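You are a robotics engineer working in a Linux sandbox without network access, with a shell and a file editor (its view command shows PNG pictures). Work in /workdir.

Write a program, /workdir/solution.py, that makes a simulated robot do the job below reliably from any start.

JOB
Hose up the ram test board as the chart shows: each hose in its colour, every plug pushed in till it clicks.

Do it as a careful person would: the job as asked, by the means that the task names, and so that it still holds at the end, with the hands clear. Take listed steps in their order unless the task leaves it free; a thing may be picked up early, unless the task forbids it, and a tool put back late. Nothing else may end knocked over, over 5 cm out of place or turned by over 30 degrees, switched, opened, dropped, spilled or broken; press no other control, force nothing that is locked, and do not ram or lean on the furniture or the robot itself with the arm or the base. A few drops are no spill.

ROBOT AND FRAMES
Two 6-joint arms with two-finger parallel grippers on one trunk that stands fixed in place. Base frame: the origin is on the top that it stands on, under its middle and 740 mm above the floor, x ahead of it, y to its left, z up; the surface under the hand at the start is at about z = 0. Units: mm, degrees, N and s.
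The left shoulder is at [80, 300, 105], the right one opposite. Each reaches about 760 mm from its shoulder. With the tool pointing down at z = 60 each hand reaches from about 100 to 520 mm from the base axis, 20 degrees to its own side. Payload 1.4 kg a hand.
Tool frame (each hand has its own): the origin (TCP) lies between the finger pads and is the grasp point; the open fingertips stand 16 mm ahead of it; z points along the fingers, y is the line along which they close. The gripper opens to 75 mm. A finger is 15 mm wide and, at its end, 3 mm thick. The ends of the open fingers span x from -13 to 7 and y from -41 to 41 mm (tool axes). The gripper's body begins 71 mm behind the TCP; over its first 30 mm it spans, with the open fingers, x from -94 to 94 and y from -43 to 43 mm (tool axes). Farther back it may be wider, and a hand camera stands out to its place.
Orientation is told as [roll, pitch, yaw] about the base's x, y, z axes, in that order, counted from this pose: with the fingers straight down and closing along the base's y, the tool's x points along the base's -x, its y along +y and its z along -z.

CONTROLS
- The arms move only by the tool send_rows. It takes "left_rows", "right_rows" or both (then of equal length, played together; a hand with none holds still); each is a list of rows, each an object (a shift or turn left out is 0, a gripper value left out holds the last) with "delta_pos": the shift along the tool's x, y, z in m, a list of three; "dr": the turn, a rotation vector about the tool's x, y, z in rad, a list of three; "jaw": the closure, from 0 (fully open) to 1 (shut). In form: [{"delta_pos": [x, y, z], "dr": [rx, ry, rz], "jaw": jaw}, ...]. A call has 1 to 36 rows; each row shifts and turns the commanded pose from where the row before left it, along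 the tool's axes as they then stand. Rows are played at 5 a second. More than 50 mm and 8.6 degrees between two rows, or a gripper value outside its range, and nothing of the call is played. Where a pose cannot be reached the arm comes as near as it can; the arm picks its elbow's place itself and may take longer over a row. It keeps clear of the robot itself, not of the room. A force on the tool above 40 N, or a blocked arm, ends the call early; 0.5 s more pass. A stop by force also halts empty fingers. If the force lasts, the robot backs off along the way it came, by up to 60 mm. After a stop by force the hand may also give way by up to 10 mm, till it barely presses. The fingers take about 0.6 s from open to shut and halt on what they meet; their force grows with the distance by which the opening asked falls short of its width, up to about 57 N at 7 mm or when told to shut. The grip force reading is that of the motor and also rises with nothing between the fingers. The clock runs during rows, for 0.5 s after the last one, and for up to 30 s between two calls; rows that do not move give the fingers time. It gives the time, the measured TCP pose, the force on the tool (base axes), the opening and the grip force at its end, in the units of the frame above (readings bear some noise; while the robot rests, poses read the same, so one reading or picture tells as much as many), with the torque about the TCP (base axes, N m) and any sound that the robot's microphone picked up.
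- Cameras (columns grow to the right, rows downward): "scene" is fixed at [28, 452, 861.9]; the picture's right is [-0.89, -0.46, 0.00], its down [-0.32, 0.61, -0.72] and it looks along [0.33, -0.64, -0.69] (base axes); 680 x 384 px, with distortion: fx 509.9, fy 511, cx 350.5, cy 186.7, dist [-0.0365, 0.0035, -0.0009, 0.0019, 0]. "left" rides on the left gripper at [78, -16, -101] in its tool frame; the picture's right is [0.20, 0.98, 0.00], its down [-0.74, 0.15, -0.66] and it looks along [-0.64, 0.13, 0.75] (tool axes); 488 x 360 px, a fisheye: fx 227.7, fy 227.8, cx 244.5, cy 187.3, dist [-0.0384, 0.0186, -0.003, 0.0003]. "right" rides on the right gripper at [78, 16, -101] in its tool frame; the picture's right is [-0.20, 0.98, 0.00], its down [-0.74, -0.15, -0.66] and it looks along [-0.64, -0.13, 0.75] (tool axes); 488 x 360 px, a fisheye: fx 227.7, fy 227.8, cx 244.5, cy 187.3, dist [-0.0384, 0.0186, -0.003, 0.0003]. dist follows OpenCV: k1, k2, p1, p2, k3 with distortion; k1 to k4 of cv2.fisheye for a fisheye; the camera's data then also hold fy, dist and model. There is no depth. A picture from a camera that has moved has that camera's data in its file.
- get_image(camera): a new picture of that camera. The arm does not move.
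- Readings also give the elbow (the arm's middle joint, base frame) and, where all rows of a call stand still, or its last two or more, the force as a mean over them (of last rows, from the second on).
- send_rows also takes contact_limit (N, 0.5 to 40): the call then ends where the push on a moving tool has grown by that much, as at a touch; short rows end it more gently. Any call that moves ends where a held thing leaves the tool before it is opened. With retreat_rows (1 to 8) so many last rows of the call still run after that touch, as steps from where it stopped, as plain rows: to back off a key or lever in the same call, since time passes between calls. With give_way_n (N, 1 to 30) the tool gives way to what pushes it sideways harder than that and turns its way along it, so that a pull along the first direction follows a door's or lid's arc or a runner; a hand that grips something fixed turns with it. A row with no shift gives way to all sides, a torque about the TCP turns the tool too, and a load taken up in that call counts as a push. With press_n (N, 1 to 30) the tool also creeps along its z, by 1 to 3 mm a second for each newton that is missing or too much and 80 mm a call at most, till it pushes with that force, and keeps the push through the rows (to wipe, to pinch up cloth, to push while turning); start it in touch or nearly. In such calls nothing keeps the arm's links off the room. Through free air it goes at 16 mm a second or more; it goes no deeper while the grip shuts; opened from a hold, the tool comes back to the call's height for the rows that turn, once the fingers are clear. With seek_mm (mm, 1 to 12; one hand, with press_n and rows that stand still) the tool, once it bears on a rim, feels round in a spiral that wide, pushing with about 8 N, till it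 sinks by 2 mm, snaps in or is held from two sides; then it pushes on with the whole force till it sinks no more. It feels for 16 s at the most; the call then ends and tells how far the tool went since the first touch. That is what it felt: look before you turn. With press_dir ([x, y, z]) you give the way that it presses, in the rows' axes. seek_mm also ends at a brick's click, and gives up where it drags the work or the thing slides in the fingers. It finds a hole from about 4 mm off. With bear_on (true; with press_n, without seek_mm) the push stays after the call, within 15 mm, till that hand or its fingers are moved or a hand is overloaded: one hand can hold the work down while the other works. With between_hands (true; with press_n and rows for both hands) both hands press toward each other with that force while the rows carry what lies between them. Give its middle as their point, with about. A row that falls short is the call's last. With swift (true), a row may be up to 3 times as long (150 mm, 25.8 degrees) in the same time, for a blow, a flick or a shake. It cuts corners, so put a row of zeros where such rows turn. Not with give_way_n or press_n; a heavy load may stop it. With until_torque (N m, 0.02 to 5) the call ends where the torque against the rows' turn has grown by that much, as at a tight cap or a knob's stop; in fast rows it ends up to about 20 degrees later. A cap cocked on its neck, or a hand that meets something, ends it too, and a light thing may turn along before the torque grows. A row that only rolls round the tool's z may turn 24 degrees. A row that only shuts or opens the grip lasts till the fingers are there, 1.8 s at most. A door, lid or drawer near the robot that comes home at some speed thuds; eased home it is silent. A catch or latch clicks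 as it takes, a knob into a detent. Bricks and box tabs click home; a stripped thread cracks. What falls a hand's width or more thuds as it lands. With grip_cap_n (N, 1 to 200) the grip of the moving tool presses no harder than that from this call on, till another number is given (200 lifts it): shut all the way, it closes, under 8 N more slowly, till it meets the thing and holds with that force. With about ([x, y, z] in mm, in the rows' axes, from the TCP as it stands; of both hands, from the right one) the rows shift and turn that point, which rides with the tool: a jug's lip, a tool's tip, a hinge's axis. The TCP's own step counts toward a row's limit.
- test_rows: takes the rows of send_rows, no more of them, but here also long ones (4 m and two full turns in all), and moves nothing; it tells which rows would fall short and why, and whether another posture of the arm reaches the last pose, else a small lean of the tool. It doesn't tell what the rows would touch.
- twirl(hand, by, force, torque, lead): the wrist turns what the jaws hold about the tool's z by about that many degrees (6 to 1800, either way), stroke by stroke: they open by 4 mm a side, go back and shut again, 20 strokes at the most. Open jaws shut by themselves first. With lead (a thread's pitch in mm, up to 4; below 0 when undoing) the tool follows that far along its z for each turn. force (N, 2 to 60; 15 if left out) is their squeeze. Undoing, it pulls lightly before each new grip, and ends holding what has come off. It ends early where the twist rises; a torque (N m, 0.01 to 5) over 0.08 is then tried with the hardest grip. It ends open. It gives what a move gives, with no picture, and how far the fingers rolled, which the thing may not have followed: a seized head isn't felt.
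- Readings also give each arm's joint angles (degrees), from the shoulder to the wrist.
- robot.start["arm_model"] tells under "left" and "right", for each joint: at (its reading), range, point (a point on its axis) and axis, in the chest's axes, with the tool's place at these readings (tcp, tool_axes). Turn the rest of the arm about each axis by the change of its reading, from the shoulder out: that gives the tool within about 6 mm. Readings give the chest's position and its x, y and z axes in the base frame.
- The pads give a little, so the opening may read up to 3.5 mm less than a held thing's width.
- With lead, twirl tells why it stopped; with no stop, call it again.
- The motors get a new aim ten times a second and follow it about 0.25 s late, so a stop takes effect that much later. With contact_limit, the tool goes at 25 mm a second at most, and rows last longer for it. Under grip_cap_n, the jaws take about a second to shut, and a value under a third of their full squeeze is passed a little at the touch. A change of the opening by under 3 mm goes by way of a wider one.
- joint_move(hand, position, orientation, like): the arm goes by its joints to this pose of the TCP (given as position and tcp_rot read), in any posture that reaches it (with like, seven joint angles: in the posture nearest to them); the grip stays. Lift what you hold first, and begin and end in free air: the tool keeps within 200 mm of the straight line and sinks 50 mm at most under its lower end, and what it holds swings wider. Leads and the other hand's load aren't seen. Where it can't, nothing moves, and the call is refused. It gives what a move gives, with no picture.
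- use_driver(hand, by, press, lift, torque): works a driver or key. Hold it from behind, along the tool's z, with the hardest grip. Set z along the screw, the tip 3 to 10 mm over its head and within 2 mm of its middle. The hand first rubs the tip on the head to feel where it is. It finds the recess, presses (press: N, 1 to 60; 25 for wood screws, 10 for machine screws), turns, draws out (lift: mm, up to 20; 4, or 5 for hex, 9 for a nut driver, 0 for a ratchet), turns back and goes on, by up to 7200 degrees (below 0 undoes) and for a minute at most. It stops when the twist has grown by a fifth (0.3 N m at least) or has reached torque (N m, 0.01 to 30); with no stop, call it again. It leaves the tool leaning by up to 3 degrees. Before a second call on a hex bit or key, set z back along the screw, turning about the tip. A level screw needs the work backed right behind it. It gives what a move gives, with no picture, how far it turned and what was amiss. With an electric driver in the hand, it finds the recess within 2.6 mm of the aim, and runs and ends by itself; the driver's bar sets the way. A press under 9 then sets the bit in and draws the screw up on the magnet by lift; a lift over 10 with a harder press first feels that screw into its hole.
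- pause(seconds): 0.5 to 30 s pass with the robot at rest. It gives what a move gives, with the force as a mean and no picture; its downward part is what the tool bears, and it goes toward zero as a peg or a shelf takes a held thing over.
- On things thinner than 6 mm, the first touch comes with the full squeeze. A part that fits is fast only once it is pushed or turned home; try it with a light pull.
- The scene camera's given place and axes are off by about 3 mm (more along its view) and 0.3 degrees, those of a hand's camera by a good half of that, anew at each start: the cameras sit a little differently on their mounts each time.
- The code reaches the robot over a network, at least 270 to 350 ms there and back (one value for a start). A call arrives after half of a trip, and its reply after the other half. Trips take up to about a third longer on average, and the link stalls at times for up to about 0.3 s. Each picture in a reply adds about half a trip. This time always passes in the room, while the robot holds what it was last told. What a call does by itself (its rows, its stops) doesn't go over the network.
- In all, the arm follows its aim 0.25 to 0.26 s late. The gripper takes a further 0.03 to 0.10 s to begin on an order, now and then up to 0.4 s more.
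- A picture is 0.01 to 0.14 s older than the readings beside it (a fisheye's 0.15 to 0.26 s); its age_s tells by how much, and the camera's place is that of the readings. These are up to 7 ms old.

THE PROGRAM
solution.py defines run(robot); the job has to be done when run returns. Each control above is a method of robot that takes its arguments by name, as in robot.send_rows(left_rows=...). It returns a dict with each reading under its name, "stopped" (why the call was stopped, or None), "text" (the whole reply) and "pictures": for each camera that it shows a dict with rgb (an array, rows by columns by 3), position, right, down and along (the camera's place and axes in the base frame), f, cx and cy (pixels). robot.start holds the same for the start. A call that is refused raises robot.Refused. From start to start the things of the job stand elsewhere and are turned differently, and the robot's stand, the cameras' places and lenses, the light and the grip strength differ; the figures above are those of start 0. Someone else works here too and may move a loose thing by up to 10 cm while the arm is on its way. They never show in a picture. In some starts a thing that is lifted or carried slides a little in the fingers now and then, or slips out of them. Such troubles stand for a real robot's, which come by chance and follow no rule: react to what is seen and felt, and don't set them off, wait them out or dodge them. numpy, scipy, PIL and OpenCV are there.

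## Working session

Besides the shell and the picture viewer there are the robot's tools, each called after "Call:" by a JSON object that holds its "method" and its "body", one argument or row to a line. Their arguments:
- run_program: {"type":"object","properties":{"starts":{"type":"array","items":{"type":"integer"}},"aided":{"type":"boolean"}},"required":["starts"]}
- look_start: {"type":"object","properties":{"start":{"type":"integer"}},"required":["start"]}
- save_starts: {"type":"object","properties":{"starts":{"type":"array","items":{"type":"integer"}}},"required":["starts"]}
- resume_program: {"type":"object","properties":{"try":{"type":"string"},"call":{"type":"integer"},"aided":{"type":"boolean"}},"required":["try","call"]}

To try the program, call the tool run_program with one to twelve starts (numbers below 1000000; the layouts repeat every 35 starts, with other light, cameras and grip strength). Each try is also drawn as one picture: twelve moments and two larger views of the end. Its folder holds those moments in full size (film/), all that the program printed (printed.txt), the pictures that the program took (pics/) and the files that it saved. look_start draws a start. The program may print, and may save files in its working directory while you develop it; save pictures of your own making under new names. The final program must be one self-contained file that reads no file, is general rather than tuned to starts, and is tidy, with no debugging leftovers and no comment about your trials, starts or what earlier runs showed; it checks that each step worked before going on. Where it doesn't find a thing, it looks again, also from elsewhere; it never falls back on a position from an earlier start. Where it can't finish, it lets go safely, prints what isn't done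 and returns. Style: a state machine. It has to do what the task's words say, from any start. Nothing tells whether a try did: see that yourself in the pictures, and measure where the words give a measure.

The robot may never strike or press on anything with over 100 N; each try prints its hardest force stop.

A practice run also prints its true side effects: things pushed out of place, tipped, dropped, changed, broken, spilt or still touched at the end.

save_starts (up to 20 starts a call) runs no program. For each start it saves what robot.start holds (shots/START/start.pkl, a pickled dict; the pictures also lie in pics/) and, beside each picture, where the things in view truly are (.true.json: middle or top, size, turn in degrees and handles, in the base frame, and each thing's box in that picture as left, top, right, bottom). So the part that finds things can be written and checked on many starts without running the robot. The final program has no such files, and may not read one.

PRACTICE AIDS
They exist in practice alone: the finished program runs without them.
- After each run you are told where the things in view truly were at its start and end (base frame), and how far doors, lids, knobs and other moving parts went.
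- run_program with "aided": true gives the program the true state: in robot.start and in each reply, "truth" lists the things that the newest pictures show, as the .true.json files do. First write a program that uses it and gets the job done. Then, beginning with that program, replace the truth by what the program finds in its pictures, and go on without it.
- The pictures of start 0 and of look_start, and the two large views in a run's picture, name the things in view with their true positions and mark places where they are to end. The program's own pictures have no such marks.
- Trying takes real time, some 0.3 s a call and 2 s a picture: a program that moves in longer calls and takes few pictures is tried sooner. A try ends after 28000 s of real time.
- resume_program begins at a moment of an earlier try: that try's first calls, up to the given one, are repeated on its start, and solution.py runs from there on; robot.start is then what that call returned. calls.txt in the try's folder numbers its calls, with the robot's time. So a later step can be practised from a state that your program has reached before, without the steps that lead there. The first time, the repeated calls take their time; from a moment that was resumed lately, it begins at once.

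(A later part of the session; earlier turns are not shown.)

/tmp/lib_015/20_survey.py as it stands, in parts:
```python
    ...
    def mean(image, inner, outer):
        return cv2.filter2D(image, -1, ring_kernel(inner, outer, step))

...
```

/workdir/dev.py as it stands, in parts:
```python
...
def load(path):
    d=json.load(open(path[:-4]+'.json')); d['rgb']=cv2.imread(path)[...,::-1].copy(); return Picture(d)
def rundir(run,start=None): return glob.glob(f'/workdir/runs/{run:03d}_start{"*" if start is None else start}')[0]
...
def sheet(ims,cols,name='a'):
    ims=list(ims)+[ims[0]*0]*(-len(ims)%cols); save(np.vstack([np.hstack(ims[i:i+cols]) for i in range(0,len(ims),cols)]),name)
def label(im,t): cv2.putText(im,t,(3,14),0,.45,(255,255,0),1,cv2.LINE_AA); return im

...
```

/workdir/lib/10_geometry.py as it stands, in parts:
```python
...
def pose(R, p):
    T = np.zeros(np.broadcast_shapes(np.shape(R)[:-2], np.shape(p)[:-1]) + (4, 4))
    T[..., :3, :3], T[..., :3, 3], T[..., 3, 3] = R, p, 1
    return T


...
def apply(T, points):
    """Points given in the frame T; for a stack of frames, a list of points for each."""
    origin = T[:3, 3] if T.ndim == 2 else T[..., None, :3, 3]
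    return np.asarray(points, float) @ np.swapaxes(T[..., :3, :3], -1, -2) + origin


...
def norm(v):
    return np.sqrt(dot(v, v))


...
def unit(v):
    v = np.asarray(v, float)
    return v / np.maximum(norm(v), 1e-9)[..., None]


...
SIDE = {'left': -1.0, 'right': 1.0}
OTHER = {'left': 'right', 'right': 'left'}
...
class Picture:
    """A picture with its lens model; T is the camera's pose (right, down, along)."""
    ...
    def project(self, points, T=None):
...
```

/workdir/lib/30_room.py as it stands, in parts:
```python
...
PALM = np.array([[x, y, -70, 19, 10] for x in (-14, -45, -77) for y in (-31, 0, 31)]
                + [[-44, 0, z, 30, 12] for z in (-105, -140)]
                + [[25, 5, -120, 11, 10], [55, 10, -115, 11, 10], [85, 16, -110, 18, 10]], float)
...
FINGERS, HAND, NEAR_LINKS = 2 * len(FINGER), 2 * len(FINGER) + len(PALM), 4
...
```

```bash
cd /workdir && cat exp/00_dev.py; cat dev.py; cat q32.py; cat ed.py
```

```text
import os, time, pickle, re, traceback
np.set_printoptions(precision=1, suppress=True, linewidth=200)
START = int(re.findall(r'start(\d+)', os.getcwd())[-1]) if 'start' in os.getcwd() else 0
LOGF = open('log.txt', 'a'); SPY = None; PICS = {}; T0 = time.time()
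def log(*a):
    print(f'[{SPY.n} {SPY.t:.0f}]' if SPY else '', *a, file=LOGF, flush=True)
class Spy:
    def __init__(s, robot):
        global SPY; SPY = s
        s.robot = robot; s.start = robot.start; s.Refused = robot.Refused; s.truth = robot.start.get('truth') or []; s.n = 0; s.t = 0; s.keys = set(robot.start)
    def __getattr__(s, name):
        def call(**kw):
            s.n += 1
            try: r = getattr(s.robot, name)(**kw)
            except s.Refused as e: log('   REFUSED', name, str(e)[:200]); raise
            s.t = r.get('t') or s.t
            if r.get('truth'): s.truth = r['truth']
            new = {k: r[k] for k in r if k not in s.keys and 'joints allow' not in k and k != 'taken' and 'mean force' not in k and 'stop' not in k and 'first touch' not in k and str(r[k]) != 'snap'}
            if new or r.get('stopped') and 'seek_mm' not in kw: log('   call', name, (r.get('stopped') or '')[:90], str(new)[:300])
            s.last = r
            return r
        return call
def plugs(colour=''):
    return sorted([t for t in SPY.truth if t['name'].endswith('hose plug') and t['name'].startswith(colour)], key=lambda t: t['centre'][0])
def brief(ps): return [([int(v) for v in t['centre']], int(t['yaw']), t['tilt']) for t in ps]
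_look = Rig.look; TAG = ['']
def look(self, hand, reach=12):
    p = _look(self, hand, reach)
    PICS[SPY.n] = dict({k: v for k, v in p.__dict__.items() if k not in ('rgb', 'shares')}, tag=TAG[0], x=self.survey.x.copy(), truth=SPY.truth, mounts=self.survey.mounts)
    p.n = SPY.n; pickle.dump(PICS, open('pics.pkl', 'wb'))
    a = self.arms[hand]
    if p.ports and np.abs(self.survey.wobble / Survey.WOBBLE).max() > 2.5 or TAG[0] == 'calibrate' and not p.ports: log('look', hand, TAG[0], p.ports, self.survey.x[:3], self.survey.wobble if p.ports else '', 'lag', a.joints() - a.aim)
    return p
Rig.look = look
def explain(rig, joints):
    out = []
    for hand, q in joints.items():
        c, r, room, T = arm_balls(hand, q, rig.arms[hand].reading('opening')); o = OTHER[hand]
        oc, orad, _, _ = arm_balls(o, joints.get(o, rig.arms[o].goal()), rig.arms[o].reading('opening'))
        for name, d in (('hard', rig.room.hard(c[:-2]) - r[:-2]), ('arm', ball_distance(c[:-2], oc, orad) - r[:-2]), ('soft', rig.room.soft(c[:-2]) - r[:-2]), ('own', ball_distance(c[:HAND], c[HAND + NEAR_LINKS + 1:], r[HAND + NEAR_LINKS + 1:]) - r[:HAND])):
            if d.min() < 15: out.append(f'{name} {d.min():.0f}@{d.argmin()}')
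        out.append(f'{hand} {q.round()} tcp {T[:3, 3].round()} slack {slack(q):.0f};')
    return ' '.join(out) + f' crowd {rig.crowding(joints):.2f}'
_route = Rig.route
def route(self, goals):
    try: return _route(self, goals)
    except Setback:
        log('NO ROUTE from', explain(self, {h: self.arms[h].goal() for h in goals}), '\n   to', explain(self, goals))
        import sys; L = sys.exc_info()[2].tb_next.tb_frame.f_locals
        for i, j in zip(L['way'], L['way'][1:]):
            ln = L['line'](i, j); t = L['tight'](ln, 0); log('   edge', i, j, int(L['costs'][i, j]), int(L['lengths'][i, j]), explain(self, dict(zip(L['hands'], ln[t.argmax()]))))
        raise
Rig.route = route

JOB = None
def parts_of(job): return dict(job=job, rig=job.rig, survey=job.survey, room=job.room, left=job.arms['left'], right=job.arms['right'])
def snapshot(job, name):
    D = {k: {a: v for a, v in o.__dict__.items() if a not in ('rig', 'arms', 'survey', 'room', 'robot')} for k, o in parts_of(job).items()}
    D['rig']['state'] = {k: v for k, v in job.rig.state.items() if k != 'pictures'}
    pickle.dump((name, D, SPY.t, SPY.truth), open(f'snap_{SPY.n}.pkl', 'wb'))
def restore(robot, run, n):
    name, D, t, truth = pickle.load(open(f'/workdir/runs/{run}/snap_{n}.pkl', 'rb'))
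    robot.start = pickle.load(open('/workdir/shots/0/start.pkl', 'rb')); job = Job(robot); robot.keys |= set(robot.start); robot.n = n; robot.t = t; robot.truth = truth
    for k, o in parts_of(job).items(): o.__dict__.update(D[k])
    FOOT.update({h: job.survey.foot(h, job.survey.x) for h in SIDE})
    first = [getattr(job, name)]; decide = job.decide
    def once(): return first.pop() if first else decide()
    once.__name__ = 'decide'; job.decide = once
    return job
def main(robot, limit=1e9, patience=6, resume=None):
    global JOB, PATIENCE, LIMIT
    robot = Spy(robot); job = JOB = restore(robot, *resume) if resume else Job(robot)
    PATIENCE = patience; LIMIT = limit + robot.t
    try: job.run()
    except TimeoutError: pass
    except Exception: log(traceback.format_exc())
    log('END left', len(job.hoses), 'real', round(time.time() - T0), 'cpu', round(time.process_time()))
def traced(name):
    f = getattr(Job, name)
    def g(self, *a, **k):
        TAG[0] = name; t = time.process_time()
        if name not in ('plan', 'find_board', 'calibrate'): snapshot(self, name)
        if name not in ('search', 'plan'): log('STATE', name, self.hoses[0] if self.hoses else '', self.holders(), self.rig.anchor or '')
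        try: return f(self, *a, **k)
        except (Setback, SPY.Refused) as e: log('  SETBACK', name, str(e)[:150], 'line', [fr.lineno for fr in traceback.extract_tb(e.__traceback__)][1:], [fr.name for fr in traceback.extract_tb(e.__traceback__)][2:]); raise
    g.__name__ = name; setattr(Job, name, g)
for _n in 'find_board calibrate plan search pick show hand_over let_go plug_first plug_second lay_down finish'.split(): traced(_n)
def near_truth(plug):
    c = along(plug, 21); ps = plugs()
    if not ps: return ''
    t = min(ps, key=lambda t: norm(c - t['centre'])); return f"truth {t['name'][:5]} {np.array(t['centre']) - c} tilt {t['tilt']} yaw {t['yaw']}"
_inspect = Job.inspect
def inspect(self, hand, guess, radius):
    log('  inspect', hand, along(guess, 21), f'hd {heading(guess[:3, 2]):.0f}')
    try: plug, pictures = _inspect(self, hand, guess, radius)
    except Setback: log('  lost; truth', brief(plugs(self.colour))); raise
    log('  found', along(plug, 21), 'off', along(plug, 21) - along(guess, 21), f'hd {heading(plug[:3, 2]):.0f} tilt {np.degrees(np.arccos(plug[2, 2])):.0f} scores', [round(float(score_of([p], self.colour, plug)), 2) for p in pictures], near_truth(plug))
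    for p in pictures: PICS[p.n]['plug'] = plug
    if self.rig.dangling: P = self.held(); log(f'  held {P[:3, 3]} x_z {P[2, 0]:.2f} rise {np.degrees(np.arcsin(P[2, 2])):.0f} drift', (plug[:3, 3] - hanging(P)[0]) @ about(2, heading(leaning(P))))
    return plug, pictures
Job.inspect = inspect
_refine = refine
def refine(pictures, colour, plug, level=False):
    out = _refine(pictures, colour, plug, level)
    if len(pictures) == 4 or len(pictures) == 1 and TAG[0] == 'pick': PICS[pictures[-1].n]['plug'] = out; log('  exact', along(out, 21) - along(plug, 21), f'{np.degrees(norm(out[:3, 2] - plug[:3, 2])):.1f}', [round(float(score_of([p], colour, out)), 2) for p in pictures])
    return out
_take = Job.take
def take(self, hand, plug, pictures, tool, opening):
    try: _take(self, hand, plug, pictures, tool, opening)
    finally:
        a = self.arms[hand]; T = a.tool()
        log('  take', hand, 'op', a.reading('opening'), f'hd {heading(T[:3, 1]) - 90:.0f}', '' if a.grip is None else f'slant {slant_of(a.grip):.0f} at {along(a.grip, BITE)} tipz {apply(T, [[-13, 0, 16], [7, 0, 16]])[:, 2].min():.1f} crowd {self.rig.crowding({hand: a.goal()}, reaching=True):.2f}')
        if a.grip is not None and len(self.holders()) == 2:
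            o = self.arms[OTHER[hand]]; P = o.tool() @ o.grip; log(f'  twist {110 * self.twist_cost(o.hand, P, heading(T[:3, 2])) ** .5:.0f} holder at {P[:3, 3]} rise {np.degrees(np.arcsin(P[2, 2])):.0f} hd {heading(P[:3, 2]):.0f}')
Job.take = take
def tipstate(arm, truth=False):
    port = JOB.survey.port(JOB.port_for(arm.hand)); P = arm.tool() @ arm.grip; R = about(2, heading(arm.tool()[:3, 2]))
    s = f"{(P[:3, 3] - port) @ R} lean {np.degrees(P[:3, 2] @ R)[:2]} op {arm.reading('opening')} {SPY.last.get('heard') or ''}"
    if truth and plugs():
        SPY.get_image(camera=arm.hand); t = min(plugs(), key=lambda t: norm(along(P, 21) - t['centre'])); s += f" truth {(t['centre'] - along(P, 21)) @ R} z {t['centre'][2]} tilt {t['tilt']}"
    return s
_feel, _push, _sync = Arm.feel, Arm.push, Arm.sync
def feel(self, plug, radius, rows):
    log('  PORT', JOB.port_for(self.hand), self.hand, f'hd {heading(self.tool()[:3, 2]):.0f} slant {slant_of(self.grip):.0f} crowd {self.rig.crowding({self.hand: self.goal()}):.2f} hover', tipstate(self, True))
    _feel(self, plug, radius, rows); log('   felt', radius, tipstate(self))
def push(self, plug, force, tilt):
    _push(self, plug, force, tilt); log('   push', force, tipstate(self, 'snap' not in str(SPY.last.get('heard'))))
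def sync(self):
    was, q, t = self.adrift, self.joints(), SPY.t; _sync(self)
    if was: log('   sync', self.hand, self.joints() - q, round(SPY.t - t, 1))
Arm.feel, Arm.push, Arm.sync = feel, push, sync

_choose = Rig.choose
def choose(self, poses, cost, limit=0.7, **options):
    out = _choose(self, poses, cost, limit, **options)
    import sys; who = sys._getframe(1).f_code.co_name
    if out[0] is None and who in ('plug_first', 'meeting', 'hand_over', 'hoist', 'view', 'rest') + WATCH:
        if not len(cost): log('  NO CANDIDATES', who); return out
        J = {h: inverse(h, T if T.ndim == 4 else T[:, None]) for h, T in poses.items()}; sl = np.min([slack(q).min(1) for q in J.values()], 0); ok = np.flatnonzero(sl > 10 - 8 * limit)[:1500]
        if not len(ok): log('  NO CHOICE', who, 'best slack', sl.max().round(1), {h: q[sl.argmax()][slack(q[sl.argmax()]).argmin()] for h, q in J.items()}); return out
        t = self.crowding({h: q[ok] for h, q in J.items()}, **options); i = t.max(1).argmin()
        log('  NO CHOICE', who, len(ok), t[i].round(2).tolist(), explain(self, {h: q[ok[i], t[i].argmax()] for h, q in J.items()}))
    return out
Rig.choose = choose; WATCH = ()

_play = Rig.play; DQ = []
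def play(self, paths, opening=None, **options):
    n = {h: len(a.barred) for h, a in self.arms.items()}
    try: _play(self, paths, opening, **options)
    except Setback:
        for h in paths:
            if len(self.arms[h].barred) > n[h] or 'force' in (SPY.last.get('stopped') or '') or 'block' in (SPY.last.get('stopped') or ''):
                log('   CUT', explain(self, {h: self.arms[h].goal()}), 'path', paths[h][::max(len(paths[h]) // 4, 1)].round().tolist(), 'other', self.arms[OTHER[h]].goal(), 'F', self.arms[h].reading('force'))
        raise
    for h in paths: a = self.arms[h]; DQ.append((h, a.joints(), a.aim, a.reading('force'), a.reading('moment')))
    pickle.dump(DQ, open('dq.pkl', 'wb'))
    if SPY.t > LIMIT: raise TimeoutError
Rig.play = play; LIMIT = 1e9
import json,glob,os,pickle,sys
for f in sorted(glob.glob('/workdir/lib/*.py')): exec(compile(open(f).read(),f,'exec'))
np.set_printoptions(precision=2,suppress=True,linewidth=200)
def load(path):
    d=json.load(open(path[:-4]+'.json')); d['rgb']=cv2.imread(path)[...,::-1].copy(); return Picture(d)
def rundir(run,start=None): return glob.glob(f'/workdir/runs/{run:03d}_start{"*" if start is None else start}')[0]
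def pic(run,start,n):
    return load([f for f in glob.glob(rundir(run,start)+'/pics/*.png') if int(os.path.basename(f).split('_')[0])==n][0])
def save(im,name='a',s=1):
    im=np.clip(im,0,255).astype(np.uint8)
    if s!=1: im=cv2.resize(im,None,fx=s,fy=s,interpolation=cv2.INTER_CUBIC)
    cv2.imwrite(f'/workdir/view/{name}.png',im[...,::-1] if im.ndim==3 else im)
BOARDS={**{k:(230,-120) for k in(7,34)},28:(228,-166),29:(242,-22),8:(284,-169),26:(284,-169),0:(385,-270),30:(385,-270),6:(385,-215),33:(385,-215),18:(340,-226),**{k:(383,-70) for k in(4,21,24,32)},31:(380,-120),**{k:(338,-122) for k in(16,17,25)},1:(336,-166)}
def board_of(s): return BOARDS.get(s%35,(385,30))
def shots(run,start,tag=None):
    d=rundir(run,start); out=[]; woods={h:[] for h in SIDE}
    fs=sorted(glob.glob(d+'/pics/*.png'),key=lambda f:int(os.path.basename(f).split('_')[0]))[3:]
    by=dict(zip([int(l.split()[0]) for l in open(d+'/calls.txt') if 'get_image' in l],fs))
    for n,a in pickle.load(open(d+'/pics.pkl','rb')).items():
        f=by[n]
        p=Picture.__new__(Picture); p.__dict__.update(a); p.n=n; p.rgb=cv2.imread(f)[...,::-1].copy(); out.append(p)
        w=wood_colour(p.rgb); woods[p.hand]+=[w] if w is not None else []; p.gain=WOOD/np.median(woods[p.hand] or [WOOD],0)
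    out=[p for p in out if not tag or p.tag.startswith(tag)]
    for p in out: p.shares=shares(p.rgb*p.gain)
    return out

def draw(im,p,plug,col=(0,255,0),k=1,off=(0,0)):
    a=plug[:3,2]; side=unit(np.cross(a,p.T[:3,3]-plug[:3,3]))
    prof=[(0,2.2),(10,2.2),(10,7.2),(22,7.2),(22,6.5),(38,6.5),(42,3),(65,3)]; pts=[along(plug,s)+u*side for s,u in prof]+[along(plug,s)-u*side for s,u in prof[::-1]]
    cv2.polylines(im,[(((p.project(np.array(pts))-off+.5)*k-.5)*16).astype(np.int32)],True,col,1,cv2.LINE_AA,4)
def crop(p,plug,half=30,k=4,more=()):
    c=p.project(along(plug,30)).round().astype(int); im=cv2.getRectSubPix(p.rgb,(2*half+1,2*half+1),tuple(map(float,c))); im=cv2.resize(im,None,fx=k,fy=k,interpolation=cv2.INTER_CUBIC)
    draw(im,p,plug,k=k,off=c-half)
    for m in more: draw(im,p,m,(255,0,255),k=k,off=c-half)
    return im
def sheet(ims,cols,name='a'):
    ims=list(ims)+[ims[0]*0]*(-len(ims)%cols); save(np.vstack([np.hstack(ims[i:i+cols]) for i in range(0,len(ims),cols)]),name)
def label(im,t): cv2.putText(im,t,(3,14),0,.45,(255,255,0),1,cv2.LINE_AA); return im

def room_of(p):
    S=Survey(p.mounts); S.x=p.x; R=Room(S); R.board_found(); return R
def to_truth(p,s): return np.eye(4)
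from dev import *
ims=[]
for a in sys.argv[2:]:
    s,ns=a.split(':'); P={p.n:p for p in shots(int(sys.argv[1]),int(s))}
    for n in map(int,ns.split(',')):
        p=P[n]; im=p.rgb.copy()
        if hasattr(p,'plug'): draw(im,p,p.plug)
        ims.append(label(im,f'{s}:{n} {p.hand} {p.tag}'))
sheet(ims,3)
def sub(path, old, new, count=1):
    path='/workdir/'+path; s=open(path).read(); assert old in s, (path, old); open(path,'w').write(s.replace(old,new,count))
def swap(path, start, end, new):
    path='/workdir/'+path; s=open(path).read(); a=s.index(start); b=s.index(end,a) if end else len(s); open(path,'w').write(s[:a]+new+s[b:])
```

View /workdir/runs/016_start56/film/09_1026s.png

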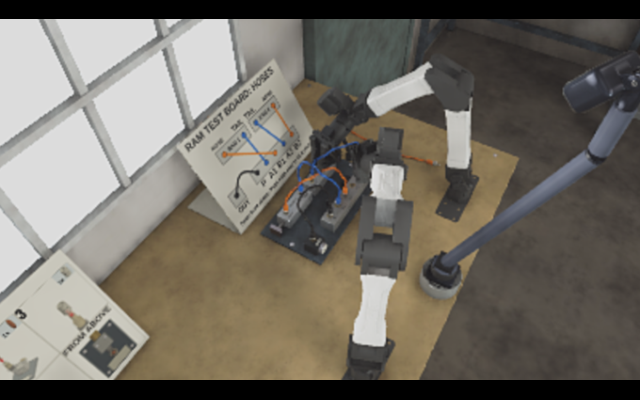

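View /workdir/runs/016_start42/film/08_821s.png

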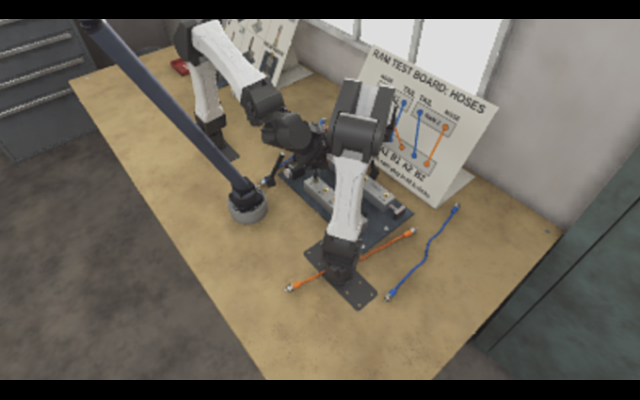

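```bash
cd /workdir && cut -c1-230 runs/016_start56/log.txt | head -190
```

```text
[0 0] STATE find_board ('black', 'OUT', 'P') [] 
[4 18] STATE calibrate ('black', 'OUT', 'P') [] 
[20 66] STATE calibrate ('black', 'OUT', 'P') [] 
[39 130] STATE pick ('black', 'OUT', 'P') [] 
[40 138]   inspect left [288.3 137.8   7.5] hd 25
[44 149]   found [288.5 138.7   9.6] off [0.3 0.9 2.1] hd 26 tilt 94 scores [0.84, 0.76] truth black [-0.5 -1.7 -2.6] tilt 92 yaw -66.0
[46 157]   exact [-0.2 -0.6 -1.1] 0.6 [0.8, 0.75, 0.82, 0.82]
[46 157]   exact [-0.8 -0.7 -0. ] 0.4 [0.87]
[50 171]   take left op 15.1 hd 26 slant 62 at [-6.6  0.  12. ] tipz 1.2 crowd 0.53
[52 179]    call send_rows  {'heard': 'thud'}
[52 179] STATE show ('black', 'OUT', 'P') ['left'] 
[54 192]   inspect right [234.2 -76.6 127.6] hd 0
[63 219]   found [297.6 -48.8 145.2] off [63.5 27.8 17.6] hd -107 tilt 9 scores [0.93, 0.75] truth black [-0.6 -1.2 -0.2] tilt 6 yaw -154.0
[63 219]   held [216.3  61.1 305.9] x_z -0.19 rise 73 drift [-22.   69.3  16.4]
[63 219] STATE hand_over ('black', 'OUT', 'P') ['left'] 
[66 245]   inspect right [228.  -39.1 158.7] hd 0
[70 256]   found [225.4 -41.3 153.9] off [-2.5 -2.2 -4.8] hd -156 tilt 9 scores [0.8, 0.74] truth black [-1.4  0.3 -1.9] tilt 5 yaw -167.0
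[70 256]   held [170.9  83.  318. ] x_z -0.19 rise 73 drift [-20.5  69.   12.9]
[72 264]   exact [-0.8 -0.6 -1.1] 12.2 [0.81, 0.71, 0.65, 0.65]
[76 277]   take right op 13.5 hd -262 slant 56 at [-4.8  0.   7.4] tipz 143.2 crowd 0.37
[76 277]   twist 5 holder at [170.8  82.9 318.6] rise 73 hd -123
[76 277] STATE plug_first ('black', 'OUT', 'P') ['left', 'right'] 
[83 296]   PORT P right hd 65 slant 56 crowd 0.00 hover [-1.3 -0.4  7.4] lean [ 0.7 -0.3] op 13.2  truth [-0.   1.2  1.6] z 73.0 tilt 3
[84 305]    felt 9 [-1.3 -0.7 -4.4] lean [ 1.  -0.2] op 13.2 
[85 310]    push 14 [-0.6 -1.5 -9.1] lean [ 0.7 -0.1] op 13.2 snap
[87 314] STATE plug_second ('black', 'OUT', 'P') ['left'] P
[94 333]   PORT OUT left hd -35 slant 62 crowd 0.00 hover [-1.5  0.3  7.2] lean [ 0.6 -0.2] op 15.2  truth [-1.   2.2  0.8] z 72.0 tilt 6
[95 342]    felt 9 [ 0.7 -0.5 -2.1] lean [0.6 0.1] op 15.1 
[96 347]    push 14 [ 0.7 -1.5 -8.8] lean [0.2 0.8] op 15.1 snap
[111 391] STATE pick ('orange', 'B1', 'NOSE1') [] 
[111 391]   inspect right [ 460.2 -414.8    7.5] hd 150
[115 405]   found [ 461.7 -415.6    3.8] off [ 1.5 -0.8 -3.7] hd 150 tilt 89 scores [0.9, 0.87] truth orang [4.3 1.6 3.2] tilt 90 yaw -118.0
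[117 412]   exact [0.1 0.8 0.5] 0.3 [0.9, 0.85, 0.87, 0.87]
[117 412]   exact [-0.8  1.7  0. ] 1.0 [0.9]
[121 425]   take right op 11.7 hd -29 slant -88 at [-5.4  0.  10.6] tipz 2.2 crowd 0.97
[123 433] STATE show ('orange', 'B1', 'NOSE1') ['right'] 
[126 448]   inspect left [211.9  29.7  60.5] hd 0
[130 461]   found [194.2   3.1  61. ] off [-17.7 -26.6   0.5] hd 46 tilt 6 scores [0.71, 0.61] truth orang [-0.2  0.9 -2. ] tilt 4 yaw -9.0
[130 461]   held [327.    8.8 355.4] x_z -0.62 rise -19 drift [11.5 32.2  0.3]
[130 461] STATE hand_over ('orange', 'B1', 'NOSE1') ['right'] 
[130 461]   inspect left [192.1   2.1  61.5] hd 0
[134 473]   found [194.2   6.5  61.3] off [ 2.   4.4 -0.2] hd -18 tilt 5 scores [0.71, 0.76] truth orang [-0.2 -2.5 -3.3] tilt 4 yaw -9.0
[134 473]   held [327.1   8.9 355.4] x_z -0.62 rise -19 drift [12.8 27.3  0.4]
[136 480]   exact [-0.2 -1.2 -1.2] 1.5 [0.66, 0.76, 0.83, 0.83]
[139 490]   take left op 13.0 hd -113 slant 56 at [-3.9  0.   7.9] tipz 51.6 crowd 0.41
[139 490]   twist 0 holder at [327.1   8.9 354.8] rise -18 hd -177
[139 490] STATE let_go ('orange', 'B1', 'NOSE1') ['left', 'right'] 
[143 507] STATE show ('orange', 'B1', 'NOSE1') ['left'] 
[146 522]   inspect right [242.7  24.7 133.9] hd 0
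[152 540]   found [194.   30.1 169.7] off [-48.7   5.5  35.9] hd 25 tilt 5 scores [0.87, 0.77] truth orang [-2.   0.9 -2.7] tilt 5 yaw -138.0
[152 540]   held [134.5 -71.6 382.3] x_z -0.35 rise 11 drift [-35.6  35.5  36.7]
[152 540] STATE hand_over ('orange', 'B1', 'NOSE1') ['left'] 
[152 540]   inspect right [191.8  28.9 169.1] hd 0
[156 554]   found [193.9  31.4 169.2] off [2.1 2.5 0.2] hd 5 tilt 6 scores [0.9, 0.84] truth orang [-1.9 -0.4 -2.2] tilt 5 yaw -138.0
[156 554]   held [135.2 -71.4 382.3] x_z -0.35 rise 11 drift [-35.2  37.4  36.2]
[158 561]   exact [ 0.3 -0.3 -0.3] 0.2 [0.85, 0.84, 0.78, 0.78]
[162 574]   take right op 14.8 hd -270 slant 52 at [-5.2  0.   8. ] tipz 159.6 crowd 0.00
[162 574]   twist 62 holder at [134.6 -71.  381.6] rise 12 hd 57
[162 574] STATE plug_first ('orange', 'B1', 'NOSE1') ['left', 'right'] 
[170 599]   PORT NOSE1 right hd 76 slant 52 crowd 0.00 hover [-0.2  2.8  6.8] lean [ 0.1 -0.5] op 14.7  truth [0.1 0.8 3.2] z 72.0 tilt 2
[171 608]    felt 9 [ 1.1 -0.5 -3.3] lean [-0.3  0.2] op 14.4 
[172 612]    push 14 [ 1.6 -0.4 -9.3] lean [ 0.1 -0.7] op 14.4 snap
[174 616] STATE plug_second ('orange', 'B1', 'NOSE1') ['left'] NOSE1
[180 633]   PORT B1 left hd -35 slant 56 crowd 0.00 hover [-1.   0.5  6.4] lean [ 0.1 -0. ] op 13.0  truth [ 3.9  3.  -0.4] z 70.0 tilt 1
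[181 642]    felt 9 [-2.  -0.1 -3.2] lean [0.5 0. ] op 13.0 
[182 647]    push 14 [-2.4 -1.5 -8.2] lean [-0.3  0.7] op 13.0 snap
[184 650] STATE pick ('blue', 'A1', 'TAIL1') [] 
[184 650]   inspect left [201.  181.5   7.5] hd 16
[188 662]   found [202.9 181.7   9.7] off [1.9 0.2 2.2] hd 17 tilt 88 scores [0.99, 1.0] truth blue  [ 0.1  0.3 -2.7] tilt 91 yaw 107.0
[190 671]   exact [-0.2  0.6  0.5] 3.5 [0.98, 0.97, 0.97, 0.97]
[190 671]   exact [-0.5  0.7 -0. ] 0.5 [0.99]
[193 681]   take left op 14.9 hd 16 slant 58 at [-7.3  0.  10.3] tipz -0.4 crowd 0.95
[195 690] STATE show ('blue', 'A1', 'TAIL1') ['left'] 
[198 705]   inspect right [ 217.6 -118.6   68.3] hd 0
[202 721]   found [252.1 -68.5  77.9] off [34.4 50.1  9.5] hd 155 tilt 5 scores [0.76, 0.82] truth blue  [ 0.9 -0.5 -1.9] tilt 7 yaw 102.0
[202 721]   held [124.4 -10.6 252.9] x_z -0.18 rise 62 drift [-16.1  59.1   9.6]
[202 721] STATE hand_over ('blue', 'A1', 'TAIL1') ['left'] 
[205 742]   inspect right [243.5  -5.3  96.6] hd 0
[209 754]   found [237.9  -2.   94.3] off [-5.6  3.3 -2.3] hd -123 tilt 8 scores [0.92, 0.9] truth blue  [ 0.1 -1.  -1.3] tilt 7 yaw 172.0
[209 754]   held [ 141.2 -104.4  270.5] x_z -0.18 rise 63 drift [-17.6  65.9   7.6]
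[211 761]   exact [ 0.2 -0.9  0.5] 2.8 [0.91, 0.89, 0.59, 0.59]
[216 778]   take right op 13.2 hd 76 slant 52 at [-4.5  0.   8.2] tipz 86.0 crowd 0.24
[216 778]   twist 0 holder at [ 141.6 -104.4  271.2] rise 63 hd 47
[216 778] STATE plug_first ('blue', 'A1', 'TAIL1') ['left', 'right'] 
[223 800]   PORT TAIL1 right hd 75 slant 52 crowd 0.00 hover [ 0.  -0.8  7.1] lean [ 0.3 -0. ] op 13.2  truth [3.7 0.8 4.9] z 74.0 tilt 2
[224 809]    felt 9 [-3.5 -0.2 -4.9] lean [ 1.1 -0.4] op 13.2 
[225 814]    push 14 [ -3.5  -0.7 -11.4] lean [ 0.7 -0.5] op 13.2 snap
[227 817] STATE plug_second ('blue', 'A1', 'TAIL1') ['left'] TAIL1
[234 837]   PORT A1 left hd -5 slant 58 crowd 0.00 hover [0.2 0.3 6.7] lean [ 0.3 -0.1] op 14.9  truth [-2.3  0.8  1.3] z 72.0 tilt 3
[235 846]    felt 9 [ 2.8 -1.6 -2.9] lean [-0.3  0.8] op 14.9 
[236 851]    push 14 [ 2.8 -2.2 -9. ] lean [0.4 0.8] op 14.9 snap
[238 855] STATE pick ('blue', 'A2', 'TAIL2') [] 
[238 855]   inspect left [120.7 173.8   7.5] hd 2
[246 882]   lost; truth [([220, -279, 8], -102, 91), ([330, -57, 56], 112, 2), ([440, -43, 55], 164, 1), ([547, -335, 8], -97, 92)]
[246 882]   SETBACK pick the blue plug is not where it was expected line [1298, 1628, 1266] ['inspect', 'inspect']
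[246 882] STATE pick ('blue', 'A2', 'TAIL2') [] 
[247 887]   inspect right [ 217.3 -280.7    7.5] hd -10
[251 900]   found [ 217.7 -279.2    9.1] off [0.4 1.5 1.6] hd -12 tilt 94 scores [0.96, 0.85] truth blue  [ 2.3  0.2 -1.1] tilt 91 yaw -102.0
[253 909]   exact [-0.3 -0.2  0.3] 0.9 [0.95, 0.83, 0.97, 0.97]
[253 909]   exact [ 0.5 -0.5  0. ] 0.3 [0.98]
[258 926]   take right op 13.2 hd -12 slant 62 at [-6.6  0.  10.3] tipz -0.1 crowd 1.23
[261 940] STATE show ('blue', 'A2', 'TAIL2') ['right'] 
[263 953]   inspect left [158.7 -11.  135.2] hd 0
[267 965]   found [138.7 -22.6 138.7] off [-20.  -11.6   3.5] hd -24 tilt 7 scores [0.82, 0.77] truth blue  [-1.7 -0.4 -0.7] tilt 4 yaw 134.0
[267 965]   held [297.8 -59.  372.8] x_z -0.32 rise 20 drift [16.5 18.4  3.5]
[267 965] STATE hand_over ('blue', 'A2', 'TAIL2') ['right'] 
[267 965]   inspect left [136.1 -21.1 139.1] hd 0
[271 980]   found [137.7 -22.3 138.3] off [ 1.6 -1.2 -0.8] hd -14 tilt 6 scores [1.0, 0.91] truth blue  [-0.7 -0.7 -0.3] tilt 4 yaw 134.0
[271 980]   held [297.5 -58.8 373.5] x_z -0.32 rise 20 drift [16.7 18.6  2.2]
[273 985]   exact [0.4 0.2 0.4] 0.9 [0.99, 0.9, 0.82, 0.82]
[277 999]   take left op 13.0 hd -129 slant 58 at [-3.7  0.   6.3] tipz 128.9 crowd 0.45
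[277 999]   twist 19 holder at [297.6 -58.7 374.7] rise 20 hd 177
[277 999] STATE plug_first ('blue', 'A2', 'TAIL2') ['left', 'right'] 
[285 1026]   PORT TAIL2 right hd 77 slant 62 crowd 0.58 hover [ 2.8  2.1 11. ] lean [-2.9  0.1] op 13.2  truth [-1.2  2.7  5. ] z 78.0 tilt 1
[286 1035]    felt 9 [ 2.5  5.4 -3.2] lean [-2.4 -0.8] op 13.2 
[288 1040]    push 14 [ 6.6  7.1 -1.9] lean [-3.   0.2] op 13.2  truth [-2.7  1.3  4.9] z 65.0 tilt 1
[290 1048]    push 18 [ 5.4  5.7 -2.4] lean [-2.9  0.2] op 13.2  truth [-1.5  2.8  5.4] z 65.0 tilt 1
[295 1061]   PORT TAIL2 right hd 77 slant 62 crowd 0.44 hover [ 1.8  1.5 10.6] lean [-1.8 -0. ] op 13.2  truth [-1.4  2.2  4.4] z 77.0 tilt 2
[297 1077]    felt 11 [ 1.4  7.1 -2.2] lean [-1.5 -1.4] op 13.2 
[299 1082]    push 14 [ 4.3  7.6 -1.2] lean [-2.5  0.2] op 13.2  truth [-2.9  1.4  4.2] z 65.0 tilt 1
[301 1091]    push 18 [ 3.3  8.  -1.8] lean [-1.9  0.5] op 13.2  truth [-1.4  2.   4.8] z 65.0 tilt 2
[306 1104]   PORT TAIL2 right hd 78 slant 62 crowd 0.00 hover [ 0.2  3.3 10. ] lean [ 4.8 -0.8] op 13.2  truth [-1.4  1.8  5.1] z 77.0 tilt 8
[308 1120]    felt 13 [-0.6  7.  -3.3] lean [ 5.  -1.9] op 13.2 
[310 1125]    push 14 [ 3.7  9.4 -2. ] lean [ 4.5 -0.9] op 13.2  truth [-2.6  0.4  5. ] z 65.0 tilt 7
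[312 1134]    push 18 [ 2.2  7.7 -1.8] lean [ 4.3 -0.1] op 13.2  truth [-1.5  2.8  4.9] z 65.0 tilt 7
[317 1147]   PORT TAIL2 right hd 76 slant 62 crowd 0.98 hover [4.6 1.  9.9] lean [-8.2 -0.2] op 13.2  truth [-2.6  1.6  4.3] z 76.0 tilt 5
[319 1164]    felt 13 [ 4.   4.3 -0.8] lean [-7.9 -1. ] op 13.2 
[321 1169]    push 14 [6.1 1.8 1.6] lean [-8.7  0.9] op 13.2  truth [-2.2  1.8  4.7] z 68.0 tilt 6
[323 1177]    push 18 [ 5.1 -0.8 -0. ] lean [-7.8  2. ] op 13.2  truth [-1.6  4.   5.2] z 67.0 tilt 6
[328 1190]   PORT TAIL2 right hd 76 slant 62 crowd 0.38 hover [ 2.5  2.3 10.4] lean [-1.6 -0.1] op 13.2  truth [-2.2  1.4  4.6] z 77.0 tilt 2
[330 1207]    felt 17 [ 2.7  5.1 -2.4] lean [-1.5 -0.5] op 13.2 
[332 1212]    push 14 [ 4.9  6.2 -2.4] lean [-2.   0.1] op 13.2  truth [-3.2  0.8  5.4] z 65.0 tilt 2
[334 1220]    push 18 [ 5.2  6.  -1.6] lean [-2.   0.7] op 13.2  truth [-2.6  1.1  4.7] z 65.0 tilt 2
[336 1225]   SETBACK plug_first the plug does not go into TAIL2 line [1479, 1455] ['push_in']
[336 1225] STATE let_go ('blue', 'A2', 'TAIL2') ['left', 'right'] 
[341 1248] STATE show ('blue', 'A2', 'TAIL2') ['left'] 
[344 1263]   inspect right [231.3  36.8 119. ] hd 0
[348 1275]   found [192.1  20.4 170.6] off [-39.1 -16.4  51.6] hd -10 tilt 16 scores [0.88, 0.91] truth blue  [-1.1 -1.4 -2.6] tilt 15 yaw 29.0
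[348 1275]   held [151.7 -88.3 341.3] x_z -0.32 rise 32 drift [-38.4  27.9  51.7]
[348 1275] STATE hand_over ('blue', 'A2', 'TAIL2') ['left'] 
[348 1275]   inspect right [186.4  21.6 172.1] hd 0
[354 1295]   found [193.6  21.5 172.2] off [ 7.2 -0.1  0.1] hd -73 tilt 20 scores [0.91, 0.75] truth blue  [-3.6 -2.5 -3.2] tilt 15 yaw 29.0
[354 1295]   held [151.1 -88.9 341.4] x_z -0.32 rise 32 drift [-28.9  27.8  53.8]
[357 1307]   exact [-1.2 -2.  -0.2] 19.1 [0.87, 0.76, 0.56, 0.56]
[362 1325]   take right op 13.1 hd -260 slant 56 at [-5.   0.   8.7] tipz 163.5 crowd 0.00
[362 1325]   twist 8 holder at [151.  -88.7 341.7] rise 32 hd 75
[362 1325] STATE plug_first ('blue', 'A2', 'TAIL2') ['left', 'right'] 
[370 1350]   PORT TAIL2 right hd 75 slant 56 crowd 0.00 hover [-0.1  1.7  6.7] lean [-0.1 -0.4] op 13.0  truth [ 2.5 -0.3  2.3] z 71.0 tilt 2
[371 1359]    felt 9 [-2.2 -0.3 -3.2] lean [ 0.2 -0.1] op 13.0 
[372 1364]    push 14 [-2.2 -0.7 -8.9] lean [ 0.1 -0.1] op 13.0 snap
[374 1367] STATE plug_second ('blue', 'A2', 'TAIL2') ['left'] TAIL2
[382 1391]   PORT A2 left hd -20 slant 58 crowd 0.00 hover [0.5 1.  6.3] lean [ 0.5 -0.3] op 12.9  truth [1.4 1.  2.7] z 73.0 tilt 1
[383 1400]    felt 9 [ 1.   0.6 -4.3] lean [ 0.6 -0.3] op 12.9 
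[384 1405] END left 2 real 3569 cpu 132
```

```bash
cd /workdir && cat > q34.py <<'E'
from dev import *
run=int(sys.argv[1]); ims=[]
for a in sys.argv[2:]:
    s,ns=a.split(':'); d=rundir(run,int(s))
    fs=sorted(glob.glob(d+'/pics/*.png'),key=lambda f:int(os.path.basename(f).split('_')[0]))[3:]
    by=dict(zip([int(l.split()[0]) for l in open(d+'/calls.txt') if 'get_image' in l],fs))
    for n in map(int,ns.split(',')):
        k=min(by,key=lambda m:abs(m-n)); ims.append(label(cv2.imread(by[k])[...,::-1].copy(),f'{s}:{k}'))
sheet(ims,3)
E
python3 q34.py 16 56:285,288,370 42:185,190 51:195; grep -n "PORT\|felt\|push" runs/016_start42/log.txt | cut -c1-200 | sed -n 7,40p
```

```text
41:[110 384]    felt 9 [ 1.  -0.3 -2. ] lean [-0.  -0.3] op 15.2 
42:[111 388]    push 14 [ 1.1 -0.8 -9.1] lean [0.3 0.7] op 15.2 snap
73:[185 671]   PORT NOSE1 right hd 116 slant 52 crowd 0.96 hover [ 7.5  7.7 14. ] lean [-6.2 -1.5] op 15.2  truth [4.  2.5 4.1] z 80.0 tilt 7
74:[186 680]    felt 9 [ 6.6 10.3  0.3] lean [-5.9 -2.6] op 15.2 
75:[188 684]    push 14 [10.3 11.9 -1.2] lean [-6.2 -1.5] op 15.2  truth [3.7 1.6 4.3] z 65.0 tilt 7
76:[190 693]    push 18 [11.1 12.3 -1.1] lean [-6.4 -1.2] op 15.1  truth [3.4 1.9 4.2] z 65.0 tilt 7
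77:[195 706]   PORT NOSE1 right hd 116 slant 52 crowd 0.46 hover [ 6.1  9.3 11.5] lean [-4.4 -2.4] op 15.1  truth [3.  2.1 4.6] z 78.0 tilt 5
78:[197 722]    felt 11 [ 4.7 10.2 -0.3] lean [-4.1 -3.2] op 15.1 
79:[199 727]    push 14 [10.5 12.8 -0.7] lean [-5.1 -1.9] op 15.1  truth [3.1 0.8 4.8] z 66.0 tilt 6
80:[201 736]    push 18 [ 9.5 14.3 -1. ] lean [-4.8 -1.8] op 15.1  truth [3.  2.  4.1] z 65.0 tilt 5
81:[206 748]   PORT NOSE1 right hd 119 slant 52 crowd 0.03 hover [ 1.8 13.5 11.2] lean [ 3.5 -5. ] op 15.1  truth [3.3 1.7 3.9] z 77.0 tilt 5
82:[208 765]    felt 13 [ 0.3 14.2 -0.7] lean [ 3.8 -5.7] op 15.1 
83:[210 770]    push 14 [ 4.8 16.8 -1. ] lean [ 2.8 -3.7] op 15.1  truth [1.8 1.6 4. ] z 65.0 tilt 3
84:[212 778]    push 18 [ 5.3 17.5 -1. ] lean [ 3.  -3.3] op 15.1  truth [1.6 1.7 4. ] z 65.0 tilt 3
85:[217 791]   PORT NOSE1 right hd 114 slant 52 crowd 0.95 hover [ 8.6  5.8 12.9] lean [-11.2  -0.7] op 15.0  truth [3.2 1.6 5.5] z 80.0 tilt 11
86:[219 807]    felt 13 [ 7.4  6.4 -0. ] lean [-10.7  -1. ] op 15.0 
87:[221 812]    push 14 [10.7  5.  -0. ] lean [-11.7   0.4] op 15.0  truth [3.9 1.  5.5] z 67.0 tilt 12
88:[223 821]    push 18 [11.9  4.9  0.3] lean [-11.3   0.9] op 15.0  truth [2.9 1.9 5.2] z 67.0 tilt 13
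89:[228 834]   PORT NOSE1 right hd 115 slant 52 crowd 0.24 hover [ 5.3  8.4 11.5] lean [-3.8 -2.1] op 15.0  truth [3.9 1.6 5.6] z 79.0 tilt 4
90:[230 850]    felt 17 [ 4.7 10.  -0.8] lean [-3.5 -3. ] op 14.4 
91:[232 855]    push 14 [ 9.3 13.3 -1.5] lean [-4.1 -1.8] op 14.4  truth [2.8 0.9 4.5] z 65.0 tilt 5
92:[234 864]    push 18 [ 9.8 14.1 -1.3] lean [-4.2 -1.5] op 14.4  truth [2.8 0.9 5.3] z 66.0 tilt 5
93:[236 868]   SETBACK plug_first the plug does not go into NOSE1 line [1479, 1455] ['push_in']
107:[268 1001]   PORT NOSE1 right hd 111 slant 52 crowd 0.00 hover [0.5 0.9 7.1] lean [-0.  -0.5] op 14.0  truth [-0.1 -0.   1.9] z 71.0 tilt 1
108:[269 1009]    felt 9 [-0.5 -0.5 -1.5] lean [-0.1 -0.3] op 13.7 
109:[270 1014]    push 14 [ 0.5  0.3 -7.9] lean [-0.3 -0.9] op 13.6 snap
111:[280 1046]   PORT B1 left hd -15 slant 56 crowd 0.26 hover [ 0.1 -0.4  8.9] lean [ 0.2 -0.2] op 13.1  truth [1.7 0.5 1.1] z 74.0 tilt 2
112:[281 1054]    felt 9 [-0.4  0.4 -2.5] lean [ 0.4 -0.5] op 13.1 
113:[282 1059]    push 14 [-1.7 -0.7 -9.2] lean [0.9 0.7] op 13.1 snap
```

View /workdir/view/a.png

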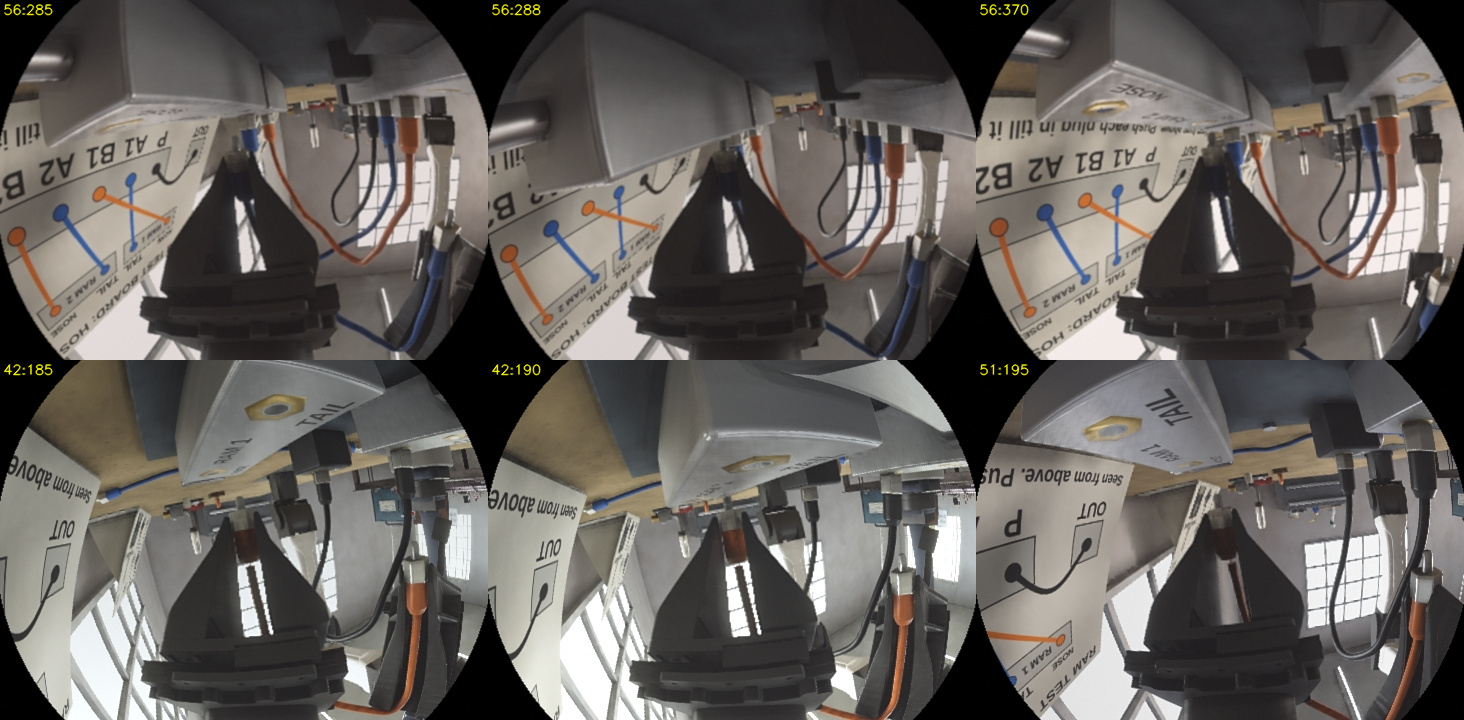

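```bash
cd /workdir && cat > q35.py <<'E'
from dev import *
out=[]
for s in (35,39,40,41,42,43,44,45,47,51,56,64):
    d=rundir(16,s)
    fs=sorted(glob.glob(d+'/pics/*.png'),key=lambda f:int(os.path.basename(f).split('_')[0]))[3:]
    by=dict(zip([int(l.split()[0]) for l in open(d+'/calls.txt') if 'get_image' in l],fs))
    for n,a in pickle.load(open(d+'/pics.pkl','rb')).items():
        p=Picture.__new__(Picture); p.__dict__.update(a)
        o=OTHER[p.hand]; c,r=p.arms[list(SIDE).index(o)]
        parts=PALM[:,:3]*[1,SIDE[o],1]; P=c[FINGERS:HAND]
        R,_=Rot.align_vectors(P-P.mean(0),parts-parts.mean(0)); T=pose(R.as_matrix(),P.mean(0)-R.apply(parts.mean(0)))
        cam=P[-1]; dd=(cam-p.T[:3,3])@p.T[:3,:3]; uv=p.project(cam)
        if dd[2]>0.6*norm(dd) and 30<uv[1]<230: out.append((norm(dd),s,n,o,T,p,by[n]))
out.sort(key=lambda x:x[0]); pickle.dump([(a,s,n,o,T,p.__dict__,f) for a,s,n,o,T,p,f in out],open('/tmp/camviews.pkl','wb'))
ims=[]
for dist,s,n,o,T,p,f in out[:24]:
    rgb=cv2.imread(f)[...,::-1].copy(); cam=apply(T,[85,16*SIDE[o],-110]); c=p.project(cam).round().astype(int); half=40;k=3
    im=cv2.resize(cv2.getRectSubPix(rgb,(2*half+1,2*half+1),tuple(map(float,c))),None,fx=k,fy=k,interpolation=cv2.INTER_CUBIC)
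    im=(255*(im/255.)**0.6).astype(np.uint8)
    cv2.circle(im,(half*k+1,half*k+1),int(18*228/dist*k),(0,255,0),1)
    v=unit(p.T[:3,3]-cam)@T[:3,:3]
    ims.append(label(im,f'{s}:{n} {o[0]} {dist:.0f} {v.round(1)}'))
sheet(ims,6)
E
python3 q35.py
```

```text
Traceback (most recent call last):
  File "/workdir/q35.py", line 13, in <module>
    if dd[2]>0.6*norm(dd) and 30<uv[1]<230: out.append((norm(dd),s,n,o,T,p,by[n]))
                                                                           ~~^^^
KeyError: 196
```

View /workdir/view/a.png

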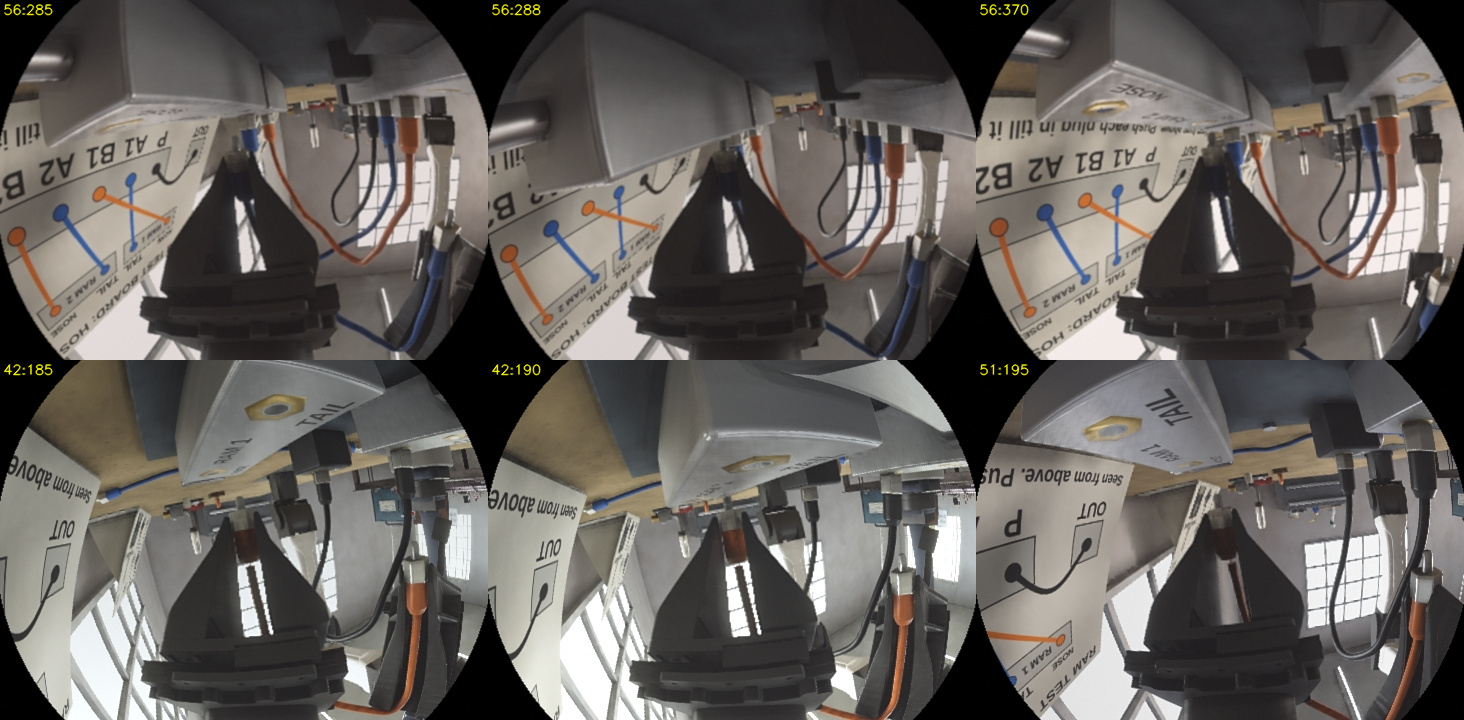

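```bash
cd /workdir && grep -c REFUSED runs/016_start*/log.txt | tr '\n' ' '; grep -n REFUSED runs/016_start*/log.txt | cut -c1-200 | head; sed -i 's/        p=Picture.__new__(Picture); p.__dict__.update(a)$/        if n not in by: break\n        p=Picture.__new__(Picture); p.__dict__.update(a)/' q35.py && python3 q35.py
```

```text
runs/016_start35/log.txt:0 runs/016_start39/log.txt:0 runs/016_start40/log.txt:0 runs/016_start41/log.txt:0 runs/016_start42/log.txt:0 runs/016_start43/log.txt:0 runs/016_start44/log.txt:0 runs/016_start45/log.txt:0 runs/016_start47/log.txt:0 runs/016_start51/log.txt:0 runs/016_start56/log.txt:0 runs/016_start64/log.txt:1 runs/016_start64/log.txt:65:[177 676]    REFUSED joint_move it found no way there; nothing moved
```

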